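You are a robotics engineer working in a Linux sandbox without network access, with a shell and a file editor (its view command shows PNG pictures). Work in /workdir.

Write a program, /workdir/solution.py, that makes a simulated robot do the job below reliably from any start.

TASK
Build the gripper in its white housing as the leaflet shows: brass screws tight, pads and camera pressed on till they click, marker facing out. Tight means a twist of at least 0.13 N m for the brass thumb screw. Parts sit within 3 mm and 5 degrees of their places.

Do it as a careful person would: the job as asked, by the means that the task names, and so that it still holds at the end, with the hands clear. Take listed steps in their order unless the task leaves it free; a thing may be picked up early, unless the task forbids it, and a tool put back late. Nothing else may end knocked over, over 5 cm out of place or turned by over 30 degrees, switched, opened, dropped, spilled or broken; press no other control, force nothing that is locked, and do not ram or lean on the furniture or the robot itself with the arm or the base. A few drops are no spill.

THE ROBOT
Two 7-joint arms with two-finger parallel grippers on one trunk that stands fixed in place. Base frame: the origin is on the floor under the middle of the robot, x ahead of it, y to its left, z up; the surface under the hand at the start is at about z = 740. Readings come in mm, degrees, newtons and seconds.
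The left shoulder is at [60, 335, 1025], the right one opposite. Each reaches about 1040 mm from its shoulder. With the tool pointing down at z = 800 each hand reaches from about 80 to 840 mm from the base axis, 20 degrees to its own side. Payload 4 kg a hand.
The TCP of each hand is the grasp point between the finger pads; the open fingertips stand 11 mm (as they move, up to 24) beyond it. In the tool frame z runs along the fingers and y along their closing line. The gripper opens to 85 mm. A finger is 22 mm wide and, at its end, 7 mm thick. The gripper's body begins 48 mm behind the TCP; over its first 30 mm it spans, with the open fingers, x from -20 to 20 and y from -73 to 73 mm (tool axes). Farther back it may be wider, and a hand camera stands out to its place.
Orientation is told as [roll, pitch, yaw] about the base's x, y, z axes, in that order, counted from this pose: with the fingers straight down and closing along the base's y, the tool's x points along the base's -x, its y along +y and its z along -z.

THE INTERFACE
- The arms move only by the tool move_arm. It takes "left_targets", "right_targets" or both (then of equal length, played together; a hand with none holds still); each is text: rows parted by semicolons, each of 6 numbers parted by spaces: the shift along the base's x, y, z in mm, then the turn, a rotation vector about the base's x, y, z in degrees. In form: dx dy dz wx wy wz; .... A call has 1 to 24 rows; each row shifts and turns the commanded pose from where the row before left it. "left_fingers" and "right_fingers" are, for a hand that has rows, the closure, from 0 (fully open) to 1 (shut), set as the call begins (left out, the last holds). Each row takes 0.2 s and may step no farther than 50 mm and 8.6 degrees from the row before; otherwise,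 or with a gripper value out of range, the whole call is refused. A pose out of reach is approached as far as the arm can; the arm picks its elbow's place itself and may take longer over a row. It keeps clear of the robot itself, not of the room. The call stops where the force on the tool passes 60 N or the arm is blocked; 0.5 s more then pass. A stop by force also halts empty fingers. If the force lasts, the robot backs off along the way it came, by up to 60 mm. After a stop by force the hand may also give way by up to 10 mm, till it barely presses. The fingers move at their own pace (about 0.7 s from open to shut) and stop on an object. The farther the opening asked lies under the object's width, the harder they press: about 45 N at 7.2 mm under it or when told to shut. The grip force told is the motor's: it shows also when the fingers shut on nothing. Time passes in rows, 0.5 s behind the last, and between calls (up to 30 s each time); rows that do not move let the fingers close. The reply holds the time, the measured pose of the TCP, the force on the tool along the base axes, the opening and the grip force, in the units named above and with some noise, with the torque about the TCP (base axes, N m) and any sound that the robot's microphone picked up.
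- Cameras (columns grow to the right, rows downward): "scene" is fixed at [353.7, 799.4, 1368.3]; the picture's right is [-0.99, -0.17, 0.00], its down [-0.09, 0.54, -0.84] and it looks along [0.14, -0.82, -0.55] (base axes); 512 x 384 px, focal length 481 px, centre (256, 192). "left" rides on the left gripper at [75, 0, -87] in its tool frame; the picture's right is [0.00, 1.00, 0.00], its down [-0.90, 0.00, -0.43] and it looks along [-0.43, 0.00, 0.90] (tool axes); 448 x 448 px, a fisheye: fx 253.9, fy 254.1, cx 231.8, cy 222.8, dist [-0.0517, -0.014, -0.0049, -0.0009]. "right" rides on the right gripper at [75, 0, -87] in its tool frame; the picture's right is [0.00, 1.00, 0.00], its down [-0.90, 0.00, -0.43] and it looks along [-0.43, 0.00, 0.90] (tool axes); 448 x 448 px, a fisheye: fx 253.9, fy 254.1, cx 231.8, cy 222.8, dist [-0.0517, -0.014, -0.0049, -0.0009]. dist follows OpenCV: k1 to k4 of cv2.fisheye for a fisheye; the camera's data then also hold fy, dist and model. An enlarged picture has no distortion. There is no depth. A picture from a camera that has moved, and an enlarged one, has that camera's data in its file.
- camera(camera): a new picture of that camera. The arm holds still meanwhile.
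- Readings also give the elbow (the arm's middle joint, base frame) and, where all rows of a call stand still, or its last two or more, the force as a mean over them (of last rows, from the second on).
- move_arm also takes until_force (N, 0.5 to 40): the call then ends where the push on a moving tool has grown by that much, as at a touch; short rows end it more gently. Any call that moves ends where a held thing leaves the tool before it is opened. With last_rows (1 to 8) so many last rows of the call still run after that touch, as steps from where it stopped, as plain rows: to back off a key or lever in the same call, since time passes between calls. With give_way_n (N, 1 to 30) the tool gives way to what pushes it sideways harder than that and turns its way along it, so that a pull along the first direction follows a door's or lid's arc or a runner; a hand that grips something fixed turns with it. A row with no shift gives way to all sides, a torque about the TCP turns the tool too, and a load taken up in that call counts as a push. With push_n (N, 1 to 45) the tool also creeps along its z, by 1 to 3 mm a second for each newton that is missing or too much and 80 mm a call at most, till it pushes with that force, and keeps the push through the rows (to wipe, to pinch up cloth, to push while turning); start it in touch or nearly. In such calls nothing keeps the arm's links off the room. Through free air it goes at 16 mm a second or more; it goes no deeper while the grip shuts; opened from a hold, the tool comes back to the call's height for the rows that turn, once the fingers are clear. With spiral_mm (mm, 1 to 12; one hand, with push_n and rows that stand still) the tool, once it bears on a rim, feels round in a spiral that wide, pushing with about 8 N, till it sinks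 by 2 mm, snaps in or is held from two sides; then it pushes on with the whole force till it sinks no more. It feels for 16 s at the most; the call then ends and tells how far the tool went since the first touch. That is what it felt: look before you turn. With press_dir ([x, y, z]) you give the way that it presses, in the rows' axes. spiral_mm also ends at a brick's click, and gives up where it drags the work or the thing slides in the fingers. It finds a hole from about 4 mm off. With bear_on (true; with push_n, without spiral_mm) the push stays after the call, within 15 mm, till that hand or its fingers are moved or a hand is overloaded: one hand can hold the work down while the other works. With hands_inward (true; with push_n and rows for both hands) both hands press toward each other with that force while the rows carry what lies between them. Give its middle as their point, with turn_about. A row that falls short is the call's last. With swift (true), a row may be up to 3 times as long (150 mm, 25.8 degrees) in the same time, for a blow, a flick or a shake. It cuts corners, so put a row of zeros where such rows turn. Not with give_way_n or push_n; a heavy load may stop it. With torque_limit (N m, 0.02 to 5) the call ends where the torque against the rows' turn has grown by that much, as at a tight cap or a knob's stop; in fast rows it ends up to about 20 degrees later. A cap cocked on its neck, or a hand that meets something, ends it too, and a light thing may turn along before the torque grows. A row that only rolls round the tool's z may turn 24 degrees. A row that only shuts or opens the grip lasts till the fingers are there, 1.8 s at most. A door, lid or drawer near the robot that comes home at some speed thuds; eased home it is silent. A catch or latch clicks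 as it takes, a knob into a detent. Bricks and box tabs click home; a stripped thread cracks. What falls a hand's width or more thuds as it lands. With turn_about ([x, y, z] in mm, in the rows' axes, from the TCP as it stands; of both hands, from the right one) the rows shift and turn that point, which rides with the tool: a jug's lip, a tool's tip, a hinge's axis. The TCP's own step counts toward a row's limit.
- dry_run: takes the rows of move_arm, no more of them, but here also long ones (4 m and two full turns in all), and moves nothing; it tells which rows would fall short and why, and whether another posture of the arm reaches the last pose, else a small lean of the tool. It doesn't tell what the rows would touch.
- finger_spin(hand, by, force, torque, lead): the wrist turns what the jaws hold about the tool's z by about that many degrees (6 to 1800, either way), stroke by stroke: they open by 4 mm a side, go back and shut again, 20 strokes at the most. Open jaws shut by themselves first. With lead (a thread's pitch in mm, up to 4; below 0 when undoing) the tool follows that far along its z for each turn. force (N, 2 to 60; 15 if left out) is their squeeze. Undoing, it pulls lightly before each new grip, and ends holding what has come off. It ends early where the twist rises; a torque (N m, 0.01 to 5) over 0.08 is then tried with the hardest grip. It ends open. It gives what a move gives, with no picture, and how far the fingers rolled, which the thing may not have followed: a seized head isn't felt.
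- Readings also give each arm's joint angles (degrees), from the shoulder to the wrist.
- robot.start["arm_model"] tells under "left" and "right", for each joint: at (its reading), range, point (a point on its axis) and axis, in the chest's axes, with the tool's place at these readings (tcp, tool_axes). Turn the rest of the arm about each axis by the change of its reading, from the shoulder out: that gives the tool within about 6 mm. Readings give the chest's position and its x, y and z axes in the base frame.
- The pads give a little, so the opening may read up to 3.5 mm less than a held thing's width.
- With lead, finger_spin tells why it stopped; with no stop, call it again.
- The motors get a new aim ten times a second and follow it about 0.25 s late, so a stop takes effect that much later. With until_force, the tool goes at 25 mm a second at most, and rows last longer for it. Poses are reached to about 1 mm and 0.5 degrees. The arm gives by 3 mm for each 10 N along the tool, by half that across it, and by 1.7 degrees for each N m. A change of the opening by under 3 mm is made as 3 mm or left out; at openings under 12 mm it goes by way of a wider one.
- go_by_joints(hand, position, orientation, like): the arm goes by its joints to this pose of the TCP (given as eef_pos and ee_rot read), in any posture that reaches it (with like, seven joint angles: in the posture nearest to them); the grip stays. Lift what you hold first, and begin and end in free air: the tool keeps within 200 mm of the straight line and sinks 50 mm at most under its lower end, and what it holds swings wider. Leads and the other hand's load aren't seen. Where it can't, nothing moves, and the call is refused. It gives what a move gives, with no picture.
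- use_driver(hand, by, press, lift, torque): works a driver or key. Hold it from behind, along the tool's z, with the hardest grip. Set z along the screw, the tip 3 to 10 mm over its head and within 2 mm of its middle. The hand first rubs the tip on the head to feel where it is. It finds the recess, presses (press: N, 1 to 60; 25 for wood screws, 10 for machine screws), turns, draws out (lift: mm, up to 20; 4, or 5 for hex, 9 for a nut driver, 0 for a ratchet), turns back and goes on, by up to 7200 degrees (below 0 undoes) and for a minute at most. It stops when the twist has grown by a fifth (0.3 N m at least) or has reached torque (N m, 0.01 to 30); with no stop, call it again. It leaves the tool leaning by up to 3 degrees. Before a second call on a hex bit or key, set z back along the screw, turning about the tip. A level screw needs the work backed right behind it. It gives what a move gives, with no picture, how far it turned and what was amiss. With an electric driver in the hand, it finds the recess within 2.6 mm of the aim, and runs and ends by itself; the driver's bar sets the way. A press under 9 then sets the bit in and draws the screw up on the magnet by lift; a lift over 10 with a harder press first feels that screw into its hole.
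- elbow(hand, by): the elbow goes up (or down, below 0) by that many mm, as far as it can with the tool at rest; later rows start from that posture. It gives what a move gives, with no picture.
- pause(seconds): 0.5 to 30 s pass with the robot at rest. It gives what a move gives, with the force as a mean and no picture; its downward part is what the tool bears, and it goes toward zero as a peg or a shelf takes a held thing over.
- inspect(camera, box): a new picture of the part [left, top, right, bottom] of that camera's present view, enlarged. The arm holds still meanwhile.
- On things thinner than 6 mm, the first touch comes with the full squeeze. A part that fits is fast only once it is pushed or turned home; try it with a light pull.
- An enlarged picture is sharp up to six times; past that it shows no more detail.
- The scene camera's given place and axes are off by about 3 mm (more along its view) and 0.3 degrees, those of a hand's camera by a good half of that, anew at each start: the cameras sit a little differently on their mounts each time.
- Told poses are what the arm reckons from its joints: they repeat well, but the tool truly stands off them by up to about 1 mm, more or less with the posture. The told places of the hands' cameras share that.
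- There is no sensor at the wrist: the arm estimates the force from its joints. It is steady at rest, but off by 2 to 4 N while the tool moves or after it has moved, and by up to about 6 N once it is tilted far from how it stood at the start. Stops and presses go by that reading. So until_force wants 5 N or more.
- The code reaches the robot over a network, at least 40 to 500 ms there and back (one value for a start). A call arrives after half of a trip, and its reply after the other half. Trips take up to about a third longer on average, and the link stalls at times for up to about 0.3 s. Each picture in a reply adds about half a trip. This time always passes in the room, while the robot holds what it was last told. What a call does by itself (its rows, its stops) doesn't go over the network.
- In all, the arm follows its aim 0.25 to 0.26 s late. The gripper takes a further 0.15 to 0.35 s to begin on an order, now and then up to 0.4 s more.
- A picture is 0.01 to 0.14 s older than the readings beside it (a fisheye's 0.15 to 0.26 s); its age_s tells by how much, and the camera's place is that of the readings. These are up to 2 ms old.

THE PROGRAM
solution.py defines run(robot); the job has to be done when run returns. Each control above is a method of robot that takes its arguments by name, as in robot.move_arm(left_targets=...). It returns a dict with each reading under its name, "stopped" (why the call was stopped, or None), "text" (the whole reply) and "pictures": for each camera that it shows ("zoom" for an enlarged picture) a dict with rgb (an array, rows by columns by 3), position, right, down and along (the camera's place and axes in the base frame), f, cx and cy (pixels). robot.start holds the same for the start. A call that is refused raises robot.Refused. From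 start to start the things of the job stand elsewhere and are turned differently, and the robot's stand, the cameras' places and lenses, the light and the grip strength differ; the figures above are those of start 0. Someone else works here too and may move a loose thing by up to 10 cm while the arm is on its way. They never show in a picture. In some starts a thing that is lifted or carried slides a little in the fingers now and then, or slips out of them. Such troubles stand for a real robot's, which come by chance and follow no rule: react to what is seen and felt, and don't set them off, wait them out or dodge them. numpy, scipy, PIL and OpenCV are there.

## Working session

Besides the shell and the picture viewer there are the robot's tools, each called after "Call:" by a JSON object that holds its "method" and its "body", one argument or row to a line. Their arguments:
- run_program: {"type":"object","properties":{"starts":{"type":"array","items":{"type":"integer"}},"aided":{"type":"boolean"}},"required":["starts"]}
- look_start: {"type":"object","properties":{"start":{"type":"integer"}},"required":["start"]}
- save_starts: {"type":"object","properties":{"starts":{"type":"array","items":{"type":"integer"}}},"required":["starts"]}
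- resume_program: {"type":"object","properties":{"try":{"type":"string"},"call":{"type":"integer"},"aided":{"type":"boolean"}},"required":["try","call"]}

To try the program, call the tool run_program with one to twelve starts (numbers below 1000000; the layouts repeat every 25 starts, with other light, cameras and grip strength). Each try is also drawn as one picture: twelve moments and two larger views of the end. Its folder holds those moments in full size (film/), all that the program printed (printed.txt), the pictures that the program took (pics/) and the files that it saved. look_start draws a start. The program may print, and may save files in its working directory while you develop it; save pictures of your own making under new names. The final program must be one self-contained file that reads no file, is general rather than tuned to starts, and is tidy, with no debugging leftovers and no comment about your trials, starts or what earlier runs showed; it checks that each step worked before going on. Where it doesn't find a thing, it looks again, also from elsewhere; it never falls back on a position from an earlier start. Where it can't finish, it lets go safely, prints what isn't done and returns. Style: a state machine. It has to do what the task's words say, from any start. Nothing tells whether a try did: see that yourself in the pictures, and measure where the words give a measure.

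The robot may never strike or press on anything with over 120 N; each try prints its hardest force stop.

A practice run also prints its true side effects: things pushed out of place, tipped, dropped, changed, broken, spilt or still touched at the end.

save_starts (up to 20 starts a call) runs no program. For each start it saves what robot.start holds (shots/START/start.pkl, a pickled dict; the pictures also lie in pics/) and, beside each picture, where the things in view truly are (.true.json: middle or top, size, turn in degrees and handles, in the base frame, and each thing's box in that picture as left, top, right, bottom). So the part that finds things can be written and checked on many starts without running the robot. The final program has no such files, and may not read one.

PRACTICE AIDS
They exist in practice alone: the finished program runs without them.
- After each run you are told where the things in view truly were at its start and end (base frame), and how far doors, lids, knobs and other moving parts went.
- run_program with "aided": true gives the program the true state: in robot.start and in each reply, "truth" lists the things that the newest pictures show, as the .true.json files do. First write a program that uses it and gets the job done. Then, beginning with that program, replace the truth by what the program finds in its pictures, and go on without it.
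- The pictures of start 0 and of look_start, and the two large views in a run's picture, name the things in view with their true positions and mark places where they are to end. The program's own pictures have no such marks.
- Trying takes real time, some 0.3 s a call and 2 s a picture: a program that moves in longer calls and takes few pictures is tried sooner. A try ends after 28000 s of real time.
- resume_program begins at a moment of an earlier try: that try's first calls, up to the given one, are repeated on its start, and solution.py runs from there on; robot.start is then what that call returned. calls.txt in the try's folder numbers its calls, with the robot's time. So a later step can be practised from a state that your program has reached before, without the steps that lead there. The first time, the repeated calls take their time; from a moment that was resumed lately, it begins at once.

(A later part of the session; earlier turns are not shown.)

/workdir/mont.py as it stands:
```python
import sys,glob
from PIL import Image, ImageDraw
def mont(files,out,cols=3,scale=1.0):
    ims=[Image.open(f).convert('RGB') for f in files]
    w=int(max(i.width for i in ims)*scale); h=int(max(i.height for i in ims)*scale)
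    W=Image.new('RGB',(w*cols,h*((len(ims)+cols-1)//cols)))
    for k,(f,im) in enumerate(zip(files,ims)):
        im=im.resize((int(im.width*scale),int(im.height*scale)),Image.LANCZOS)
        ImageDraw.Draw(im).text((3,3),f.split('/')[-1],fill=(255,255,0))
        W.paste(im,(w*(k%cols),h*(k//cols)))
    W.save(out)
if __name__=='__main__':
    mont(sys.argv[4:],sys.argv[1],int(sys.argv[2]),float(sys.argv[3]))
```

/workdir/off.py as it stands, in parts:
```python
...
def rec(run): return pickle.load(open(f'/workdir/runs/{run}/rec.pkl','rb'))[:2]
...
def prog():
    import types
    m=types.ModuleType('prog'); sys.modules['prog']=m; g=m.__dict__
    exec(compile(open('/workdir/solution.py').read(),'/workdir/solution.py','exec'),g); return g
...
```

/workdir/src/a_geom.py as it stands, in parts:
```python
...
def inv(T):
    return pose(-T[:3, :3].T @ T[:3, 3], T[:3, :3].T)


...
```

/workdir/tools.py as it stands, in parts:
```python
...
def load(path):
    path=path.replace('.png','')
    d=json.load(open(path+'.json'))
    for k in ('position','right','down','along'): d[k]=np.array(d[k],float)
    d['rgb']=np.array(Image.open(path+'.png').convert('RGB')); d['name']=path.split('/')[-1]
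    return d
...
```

```bash
cd /workdir && grep -v "^   \[.*finger" runs/021_start1/printed.txt | cut -c1-170 | head -125 | grep -v "plan\|close look"
```

```text
(23) mount [ 1.38 -0.2  -4.38 -0.09 -0.04  0.01] rms 0.16 housing [615.08  30.38 818.47] -0.01 0.11
(42) mount [-0.99 -0.73 -3.25  0.15  0.03 -0.12] rms 0.18 housing [615.33  30.83 818.15] 0.1 0.1
(80) leaflet 1.0 [174.   -8.  -78.5] -1.0
(80) world mot 112,242 | pin 36,112 | jaw -68,211 | jaw -215,82 | cov 71,-161 | scr -80,-54 | scr 172,-283 | pad 86,95 | pad -185,8 | cam -286,131 | mar -142,117 missing 
(88) gripped 8.0 26.0 0.55 92 [-0.52 -0.35 -0.41 -0.38  0.64 -0.1 ]
(92) in hand 0.38 0.7 99 [-0.38  0.16  2.28  0.23  0.52  2.27]
the motor has slid in the fingers
(95) anchor 0.68 162 [-0.32 -0.19  0.01]
(97) lowered [ 0.37  0.68 -1.39  0.22 -0.12 -0.07] [-1.9  0.5 -0.8]
(103) seated 1.09 0.68 111 [ 0.55 -2.22  4.15 -0.9  -0.67 -0.34]
(111) gripped 15.7 26.1 0.96 57 [-0.05  0.08 -0.15 -0.08  0.   -0.01]
(115) in hand 0.84 0.84 56 [-0.37 -0.01  0.33  0.09 -0.29 -0.17]
(116) anchor 0.59 79 [ 0.11  0.7  -0.04]
(118) lowered [ 0.1  -0.56 -0.59 -0.1  -0.22 -0.22] [-2.6 -1.6  3.3]
(122) made up [ 0.27 -0.92  3.75 -0.09 -0.08 -0.35]
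(126) seated 0.8 0.78 116 [ 0.27  0.63 -1.02 -0.02 -0.64  0.65]
(134) gripped 8.0 26.4 0.82 108 [-0.33  0.13 -0.05 -0.02 -0.08 -0.02]
(138) in hand 0.89 0.9 108 [-0.38 -0.04  0.4  -0.05 -0.13 -0.15]
(139) anchor 0.76 123 [-0.43  0.25  0.09]
(141) lowered [ 0.04 -0.57 -0.38 -0.24 -0.05 -0.02] [-1.  -1.4  1.3]
(147) seated 0.99 0.89 162 [-0.45  0.51 -0.1   0.3   0.02  0.37]
(156) gripped 8.0 26.0 0.89 160 [ 0.27  0.55  0.07  0.16 -0.21 -0.02]
(160) in hand 0.89 0.88 160 [-0.21 -0.06  0.51  0.04  0.14  0.19]
(161) anchor 0.61 122 [ 0.16 -0.47 -0.12]
(163) lowered [-0.02  0.53 -0.23  0.15 -0.12  0.2 ] [-1.7  0.1  2.6]
(169) seated 0.96 0.82 178 [-0.32 -0.21 -0.51  0.05  0.14 -0.04]
(177) gripped 57.9 26.4 0.93 191 [ 0.06 -0.03 -0.11  0.09  0.06  0.  ]
(181) in hand 0.32 0.85 193 [ 0.14 -0.07  2.49  0.    0.07  0.06]
the cover has slid in the fingers
(184) anchor 0.48 23 [-0.41  0.08 -0.05]
(186) lowered [0.46 0.02 0.26 0.05 0.07 0.15] [-1.  -0.2  1.1]
(192) seated 0.91 0.8 200 [0.39 0.02 0.32 0.23 0.07 0.02]
(201) gripped 17.9 25.8 0.57 70 [-0.44 -0.02 -0.01 -0.74 -0.16  0.08]
(205) in hand 0.49 0.61 69 [ 1.74  0.18 -1.76 -0.31  0.89  0.02]
(206) anchor 0.7 64 [0.49 0.2  0.14]
(208) lowered [-0.37  0.02  0.11 -0.19  0.17  0.01] [-3.4 -2.3 -0.3]
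(214) seated 1.06 0.56 82 [ 0.05 -1.03  3.32 -0.55  1.03 -4.23]
(262) strokes 17.9 17.9 17.9 17.9 17.9 17.6 17.6 17.6 17.9 17.9 17.9 17.9 17.9 17.6 17.6 17.9 17.9 17.9 17.9 17.9 17.9 17.9 [-0.24 -0.11 -0.49]
(267) screw down 0.98 -3.5
(276) gripped 17.9 25.8 0.57 63 [ 0.01  0.3  -0.07 -0.4  -0.48 -0.24]
(280) in hand 0.47 0.81 64 [ 1.91  0.18 -1.9   0.21  1.77  0.04]
the screw has slid in the fingers
(283) anchor 0.64 69 [ 0.26 -0.19 -0.02]
(285) lowered [-0.76  0.18  8.38 -0.   -0.    0.22] [-0.3 -1.2  2.2]
   [286] move_a {'push_n': 10, 'press_dir': [0, 0, -1], 'spiral_mm': 3} [613.6, -42.6, 857.3] [-0.6, -1.3, 0.6] 17.9 the right tool went since the first touch: [1.8, -0.3
(286) felt [ 1.36  0.38  1.89  0.63 -0.04 -0.03] [-0.6 -1.3  0.6]
(292) seated 1.05 0.51 81 [ 0.75 -0.49  4.23 -0.14  0.53  9.41]
check: the screw sits badly
(302) gripped 17.6 25.8 0.23 57 [ 0.21  1.69 -0.04  0.17 -0.07 -0.05]
(306) in hand 0.33 0.73 66 [-0.37 -0.36  2.29 -0.15  1.84  0.01]
the screw has slid in the fingers
(309) anchor 0.56 71 [ 0.58 -0.07  0.1 ]
(311) lowered [ 0.14  1.06  1.94  0.16  0.06 -0.06] [-1.1 -1.1  6.7]
(315) made up [ 0.15  0.45  3.46  0.23  0.33 -0.11]
(319) seated 1.05 0.57 81 [ 0.15  0.5   2.85 -0.07  1.48  3.74]
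(368) strokes 17.9 17.6 17.6 17.6 17.6 17.9 17.9 17.9 17.9 17.9 17.9 17.6 17.6 17.9 17.9 17.9 17.9 17.9 17.9 17.6 17.9 17.9 [-0.52 -0.14 -0.06]
(373) screw down 0.94 -5.0
(381) gripped 14.1 26.0 0.83 30 [-0.32  0.23 -0.38 -0.49 -0.13 -0.01]
(385) in hand 0.54 0.78 32 [-0.65 -0.05  3.15 -0.07  0.19  0.12]
the pad has slid in the fingers
(388) anchor 0.86 57 [ 0.11 -0.14  0.07]
(390) lowered [ 0.34 -0.34 -0.07 -0.04 -0.08  0.04] [1.3 0.  0.9]
(396) seated 1.04 0.86 74 [-0.36 -0.16  1.05  0.04  0.42  0.17]
   [402] move_a {'push_n': 20, 'press_dir': [0, 0, -1]} [616.8, 67.4, 901.6] [-4.3, 2.5, 18.7] 0.0 heard: snap
(402) pushed 20 True 0.14
(410) seated 1.04 0.95 74 [-0.41  0.02 -0.17  0.1   0.37 -0.04]
(418) gripped 14.1 25.8 0.53 32 [ 0.32  0.12 -0.17  1.12 -0.93 -0.04]
(422) in hand 0.62 0.84 32 [-0.85  0.16  1.77  0.11  0.92 -0.2 ]
the pad has slid in the fingers
(425) anchor 0.83 59 [ 0.04 -0.05 -0.01]
(427) lowered [-0.36 -0.81 12.92  0.03  0.04 -0.07] [-1.9  0.8 -0.2]
(428) pushed on [ 0.14 -0.51 -0.59  0.02 -0.16 -0.07] [-3.   0.8  5.4]
(431) made up [-0.6  -0.68  3.84  0.    0.04 -0.  ]
(436) seated 1.05 0.92 74 [-0.04 -0.17  1.06 -0.02  0.74  0.05]
   [442] move_a {'push_n': 20, 'press_dir': [0, 0, -1]} [615.8, -5.8, 901.9] [-4.0, 1.6, 17.9] 0.0 heard: snap
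(442) pushed 20 True 0.46
(451) seated 1.05 0.91 74 [ 0.21 -0.53 -0.45 -0.1   0.53  0.04]
(459) gripped 41.9 25.5 0.73 126 [ 0.01 -0.28  0.09  0.57 -0.37  0.05]
(464) in hand 0.77 0.75 126 [ 0.17 -0.05 -0.21  0.08 -0.02  0.08]
(465) anchor 0.67 12 [ 0.    0.22 -0.31]
(467) lowered [-0.59 -0.42  1.44  0.02 -0.01 -0.1 ] [-0.5  0.6 -0.7]
(473) seated 0.89 0.75 140 [-0.05 -0.38  0.55 -0.05 -1.58 -0.08]
   [479] move_a {'push_n': 20, 'press_dir': [0, 0, -1]} [659.8, 30.8, 854.5] [-5.1, 1.9, 17.4] 36.5 heard: snap
(479) pushed 20 True 1.1
   [482] move_a {} [659.6, 30.9, 855.9] [0.8, -1.3, -2.7] 34.9 stopped in row 2 (left hand): the held thing left the tool; the commanded pose is now the measured one
(488) seated 0.9 0.77 139 [-0.36 -0.14 -0.79  0.13 -1.55 -0.14]
(495) print 1.0 102.12 118.29
(500) gripped 8.0 25.7 0.99 74 [ 0.    0.66  0.35  0.34 -0.04 -0.21]
(504) in hand 0.89 0.95 85 [-1.23 -0.1   0.69  0.05 -0.69 -0.04]
(505) anchor 0.56 34 [ 0.2  -0.95 -0.64]
(507) lowered [-0.31  0.51  0.38  0.41  0.04  0.45] [-2.9 -0.6  6.1]
(510) made up [-0.21  0.74  3.86  0.42  0.07  0.41]
(515) seated 1.1 0.98 107 [-0.31  0.26  0.28  0.84  0.14 -0.05]
(518) print 1.0 34.18 67.78
check: the marker faces inward
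(527) print 1.0 25.74 143.81
approach: the marker's print is on the other face
```

```bash
cd /workdir && grep -h "^   \[.*finger" runs/021_start[01]/printed.txt | cut -c1-250; grep -h "gripped" runs/021_start0/printed.txt | head -2; ls runs/021_start1/pics | grep -i "5[01]\|64" | head -20; cat > mv.py <<'E'
"""mv.py run cols scale n1 n2 ... : montage of overlays (or raw zoom pictures with an r prefix)"""
import sys,pickle,os,cv2
from mont import mont
run=sys.argv[1]; R=None; F=[]
for a in sys.argv[4:]:
    f=f'runs/{run}/ov/{int(a.lstrip("r")):03d}.jpg'
    if a[0]=='r' or not os.path.exists(f):
        R=R or pickle.load(open(f'runs/{run}/rec.pkl','rb')); n=int(a.lstrip('r')); f=f'my/r{n}.png'
        cv2.imwrite(f,cv2.resize(R[1][n-1-R[2]][2]['pictures']['zoom']['rgb'],None,fx=2,fy=2,interpolation=cv2.INTER_CUBIC)[...,::-1])
    F.append(f)
mont(F,'my/m.png',int(sys.argv[2]),float(sys.argv[3]))
E
python3 mv.py 021_start1 3 0.5 103 205 214 267 280 292 518 527 644
```

```text
   [262] finger {'hand': 'right', 'by': 40, 'force': 60, 'torque': 0.14} [614.3, -91.8, 853.2] [1.1, 0.4, -1.5] 26.4 fingers rolled: 1.0 | strokes: 2 | stopped: the twist at the wrist rose to the torque asked for
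   [262] finger {'hand': 'left', 'by': 40, 'force': 60, 'torque': 0.14} [615.1, 102.3, 853.1] [0.2, -1.9, -0.1] 27.5 fingers rolled: 2.0 | strokes: 2 | stopped: the twist at the wrist rose to the torque asked for
   [368] finger {'hand': 'left', 'by': 40, 'force': 60, 'torque': 0.14} [615.3, -41.1, 853.5] [-1.1, 0.8, -1.8] 26.9 fingers rolled: 2.0 | strokes: 2 | stopped: the twist at the wrist rose to the torque asked for
(89) gripped 8.0 44.7 0.38 85 [-0.17  0.28 -0.24  0.33  0.16 -1.21]
(113) gripped 16.0 44.6 0.92 59 [-0.38  0.04 -0.06 -0.14 -0.13 -0.07]
150_zoom.json
150_zoom.png
164_zoom.json
164_zoom.png
350_zoom.json
350_zoom.png
502_zoom.json
502_zoom.png
507_zoom.json
507_zoom.png
513_zoom.json
513_zoom.png
514_zoom.json
514_zoom.png
550_zoom.json
550_zoom.png
642_zoom.json
642_zoom.png
649_zoom.json
649_zoom.png
```

View /workdir/my/m.png

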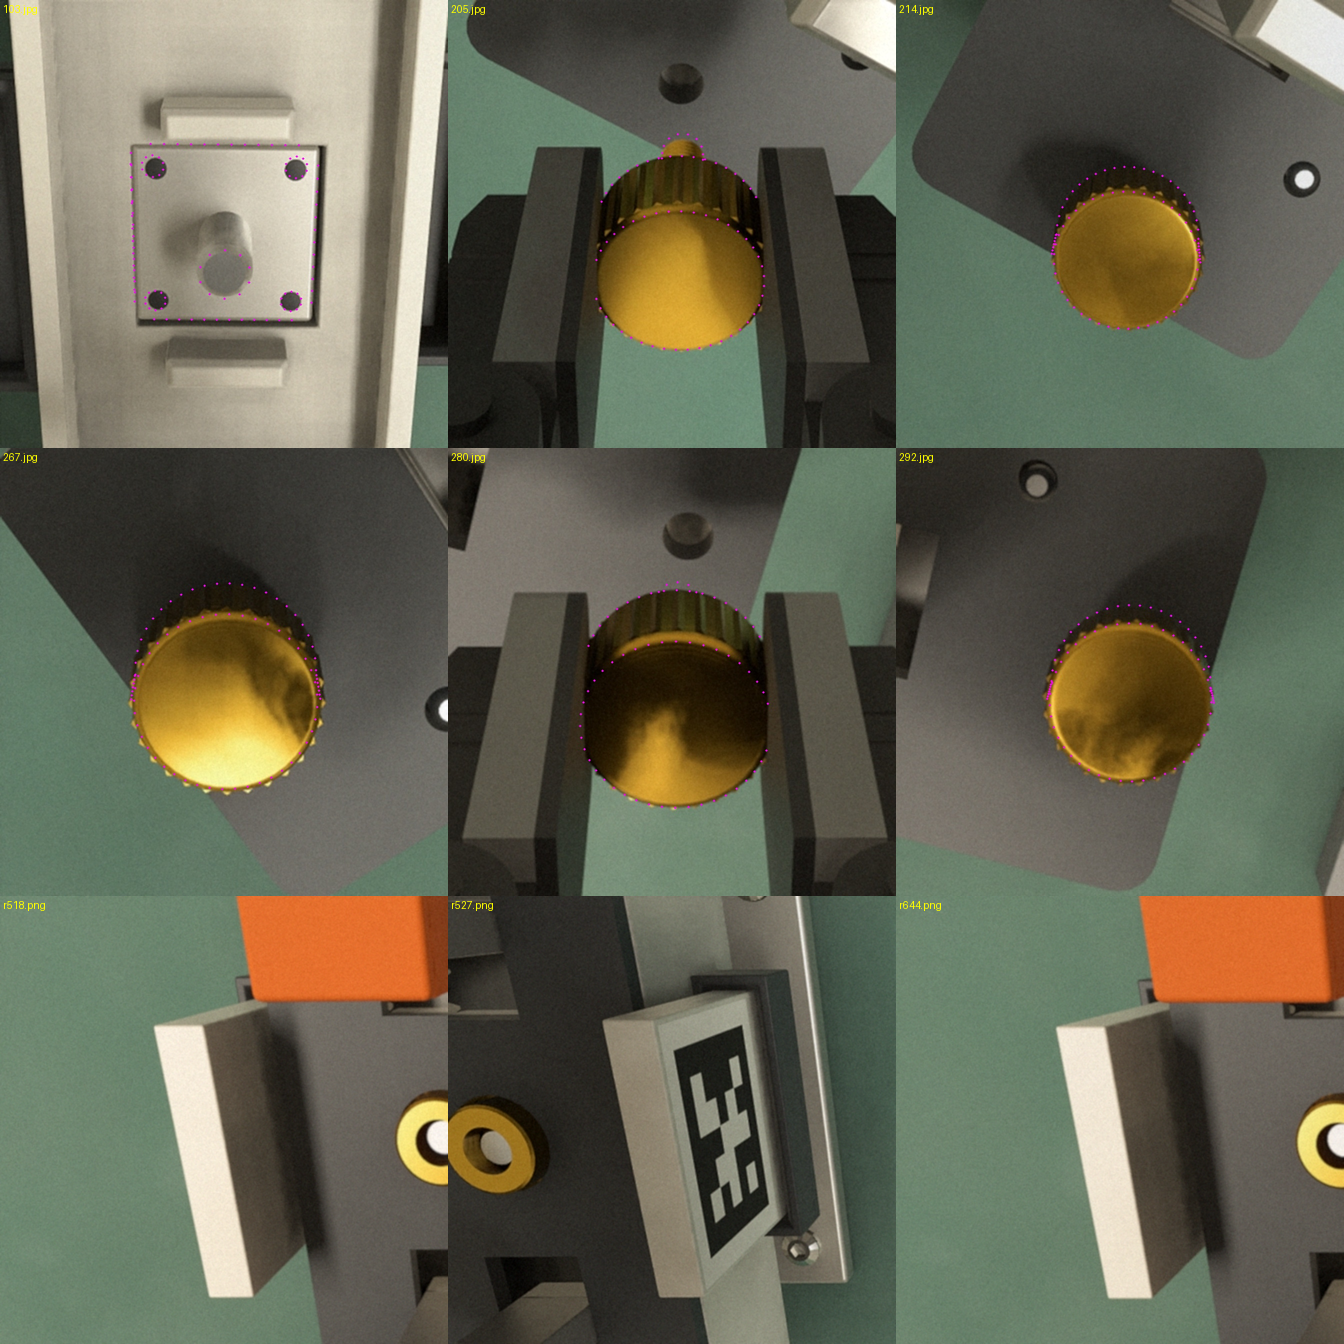

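```bash
cd /workdir && grep -v "^   \[.*finger" runs/021_start0/printed.txt | cut -c1-150 | grep -v "plan\|close look\|anchor" | sed -n '3,40p'; cat > cmp.py <<'E'
"""cmp.py run a,b a,b ... : two hand pictures of the same camera, the second warped onto the first (red/cyan overlay)"""
from off import *
import cv2
g=prog(); run=sys.argv[1]; R=pickle.load(open(f'runs/{run}/rec.pkl','rb')); out=[]
for ab in sys.argv[2:]:
    V=[]
    for n in map(int,ab.split(',')):
        nm,k,r=R[1][n-1-R[2]]; V.append((r['pictures']['zoom'],[c for a,b,c in R[1][:n-R[2]] if k['camera']+'_eef_pos' in c][-1],k['camera']))
    def cam(p,c,side):
        T=g['pose'](c[side+'_eef_pos'],g['turn'](*c[side+'_ee_rot'])@g['DOWN']); return T[:3,:3].T@np.c_[p['right'],p['down'],p['along']],np.array([[p['f'],0,p['cx']],[0,p['f'],p['cy']],[0,0,1]])
    (Ra,Ka),(Rb,Kb)=[cam(*v) for v in V]
    A=V[0][0]['rgb']; B=cv2.warpPerspective(V[1][0]['rgb'],Ka@Ra.T@Rb@np.linalg.inv(Kb),A.shape[1::-1])
    def e(I):
        I=cv2.GaussianBlur(np.sqrt(I.astype(np.float32)),(0,0),1.2); m=np.sqrt((cv2.Sobel(I,5,1,0)**2+cv2.Sobel(I,5,0,1)**2).sum(2)); return np.clip(m*50,0,255).astype(np.uint8)
    a,b=e(A),e(B); out.append(np.vstack([cv2.resize(x,(300,300),interpolation=cv2.INTER_AREA) for x in (A,B,np.dstack([a,b,b]))]))
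cv2.imwrite('my/m.png',np.hstack(out)[...,::-1])
E
python3 cmp.py 021_start1 88,92 177,181 276,280 381,385 418,422
```

```text
(80) leaflet 1.0 [146.    8.  -78.5] -1.0
(80) world mot 98,31 | pin -121,254 | jaw -17,148 | jaw -212,70 | cov 83,-179 | scr -143,0 | scr 19,90 | pad 77,-32 | pad -192,-132 | cam -88,327 | ma
(89) gripped 8.0 44.7 0.38 85 [-0.17  0.28 -0.24  0.33  0.16 -1.21]
(93) in hand 0.69 0.91 89 [-0.77  0.07  1.39  0.   -0.31 -1.05]
the motor has slid in the fingers
(98) lowered [-0.1   0.03 -1.59  0.12 -0.02 -0.12] [-0.7 -1.2  2.3]
(104) seated 1.1 0.76 112 [ 0.55  0.51  0.11  0.2  -0.81  0.07]
(113) gripped 16.0 44.6 0.92 59 [-0.38  0.04 -0.06 -0.14 -0.13 -0.07]
(117) in hand 0.78 0.87 60 [-0.7  -0.02  0.53 -0.05 -0.9  -0.04]
(120) lowered [ 0.15  0.33 -0.45  0.06 -0.08 -0.19] [-2.4  2.8  5.2]
(126) seated 0.85 0.78 116 [-0.18  0.83 -1.43 -0.13  0.09 -0.06]
(134) gripped 8.0 44.8 0.95 112 [ 0.17  0.02  0.05 -0.21  0.02 -0.12]
(138) in hand 0.9 0.91 112 [-0.18 -0.23 -0.03  0.33  0.1  -0.18]
(141) lowered [-0.18 -0.13 -0.07 -0.2  -0.05  0.1 ] [-0.2  2.8  6.2]
(145) made up [-0.55  0.    3.04 -0.14 -0.05  0.15]
(149) seated 0.98 0.88 142 [-1.1   0.35 -0.19  0.12 -0.2   0.7 ]
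(157) gripped 8.0 44.9 0.96 160 [-0.19 -0.23 -0.01  0.01  0.07  0.03]
(161) in hand 0.92 0.94 160 [ 0.06  0.12  0.33 -0.3   0.38 -0.15]
(164) lowered [ 0.11  0.63 -0.27  0.02  0.1   0.34] [-0.1 -0.2  3. ]
(170) seated 0.94 0.76 188 [-0.29 -0.1   0.07 -0.11 -0.64 -0.06]
(179) gripped 58.0 44.4 0.93 195 [-0.45 -0.4   0.02  0.07  0.07  0.12]
(183) in hand 0.92 0.92 195 [ 0.04 -0.03 -0.04  0.04  0.01  0.01]
(186) lowered [-0.37  0.4   9.83 -0.11  0.08 -0.06] [ 0.4 -0.6  0.2]
   [187] move_a {'push_n': 10, 'press_dir': [0, 0, -1], 'spiral_mm': 3} [614.7, -19.6, 837.8] [0.3, -0.7, 0.1] 58.0 the right tool went since the firs
(187) felt [ 0.28  0.61  0.13 -0.11  0.18  0.04] [ 0.3 -0.7  0.1]
(193) seated 0.95 0.78 199 [ 0.16  0.58  0.12  0.03  0.09 -0.01]
(201) gripped 18.1 44.6 0.39 70 [-0.32 -0.22  0.16 -0.76  0.54 -1.88]
(205) in hand 0.56 0.67 67 [-0.93  0.01 -0.75  0.45 -4.02  0.09]
(208) lowered [-0.26  0.15 -0.86 -0.19 -0.04  0.06] [-3.  -1.6  3. ]
(214) seated 1.06 0.6 81 [ 0.16  0.6   2.25 -0.25  1.    9.96]
(262) strokes 17.7 17.7 17.7 18.1 18.1 18.1 18.1 18.1 17.7 17.7 18.1 18.1 18.1 18.1 18.1 18.1 17.7 17.7 17.7 18.1 18.1 18.1 [-0.37  0.12  0.02]
(267) screw down 1.04 -5.0
(277) gripped 18.1 45.3 0.0 0 [0. 0. 0. 0. 0. 0.]
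(282) in hand 0.39 0.68 60 [ 1.41  0.02 -3.22 -0.23 -2.94 -0.16]
the screw has slid in the fingers
(287) lowered [ 0.52 -0.69  3.36 -0.39 -0.34 -0.02] [-1.1  1.9  1.8]
   [288] move_a {'push_n': 10, 'press_dir': [0, 0, -1], 'spiral_mm': 3} [605.2, 57.4, 856.1] [0.2, 1.3, -0.7] 18.1 the left tool went since the first 
(288) felt [ 0.76 -0.8   3.28 -0.81 -1.25 -0.29] [ 0.2  1.3 -0.7]
```

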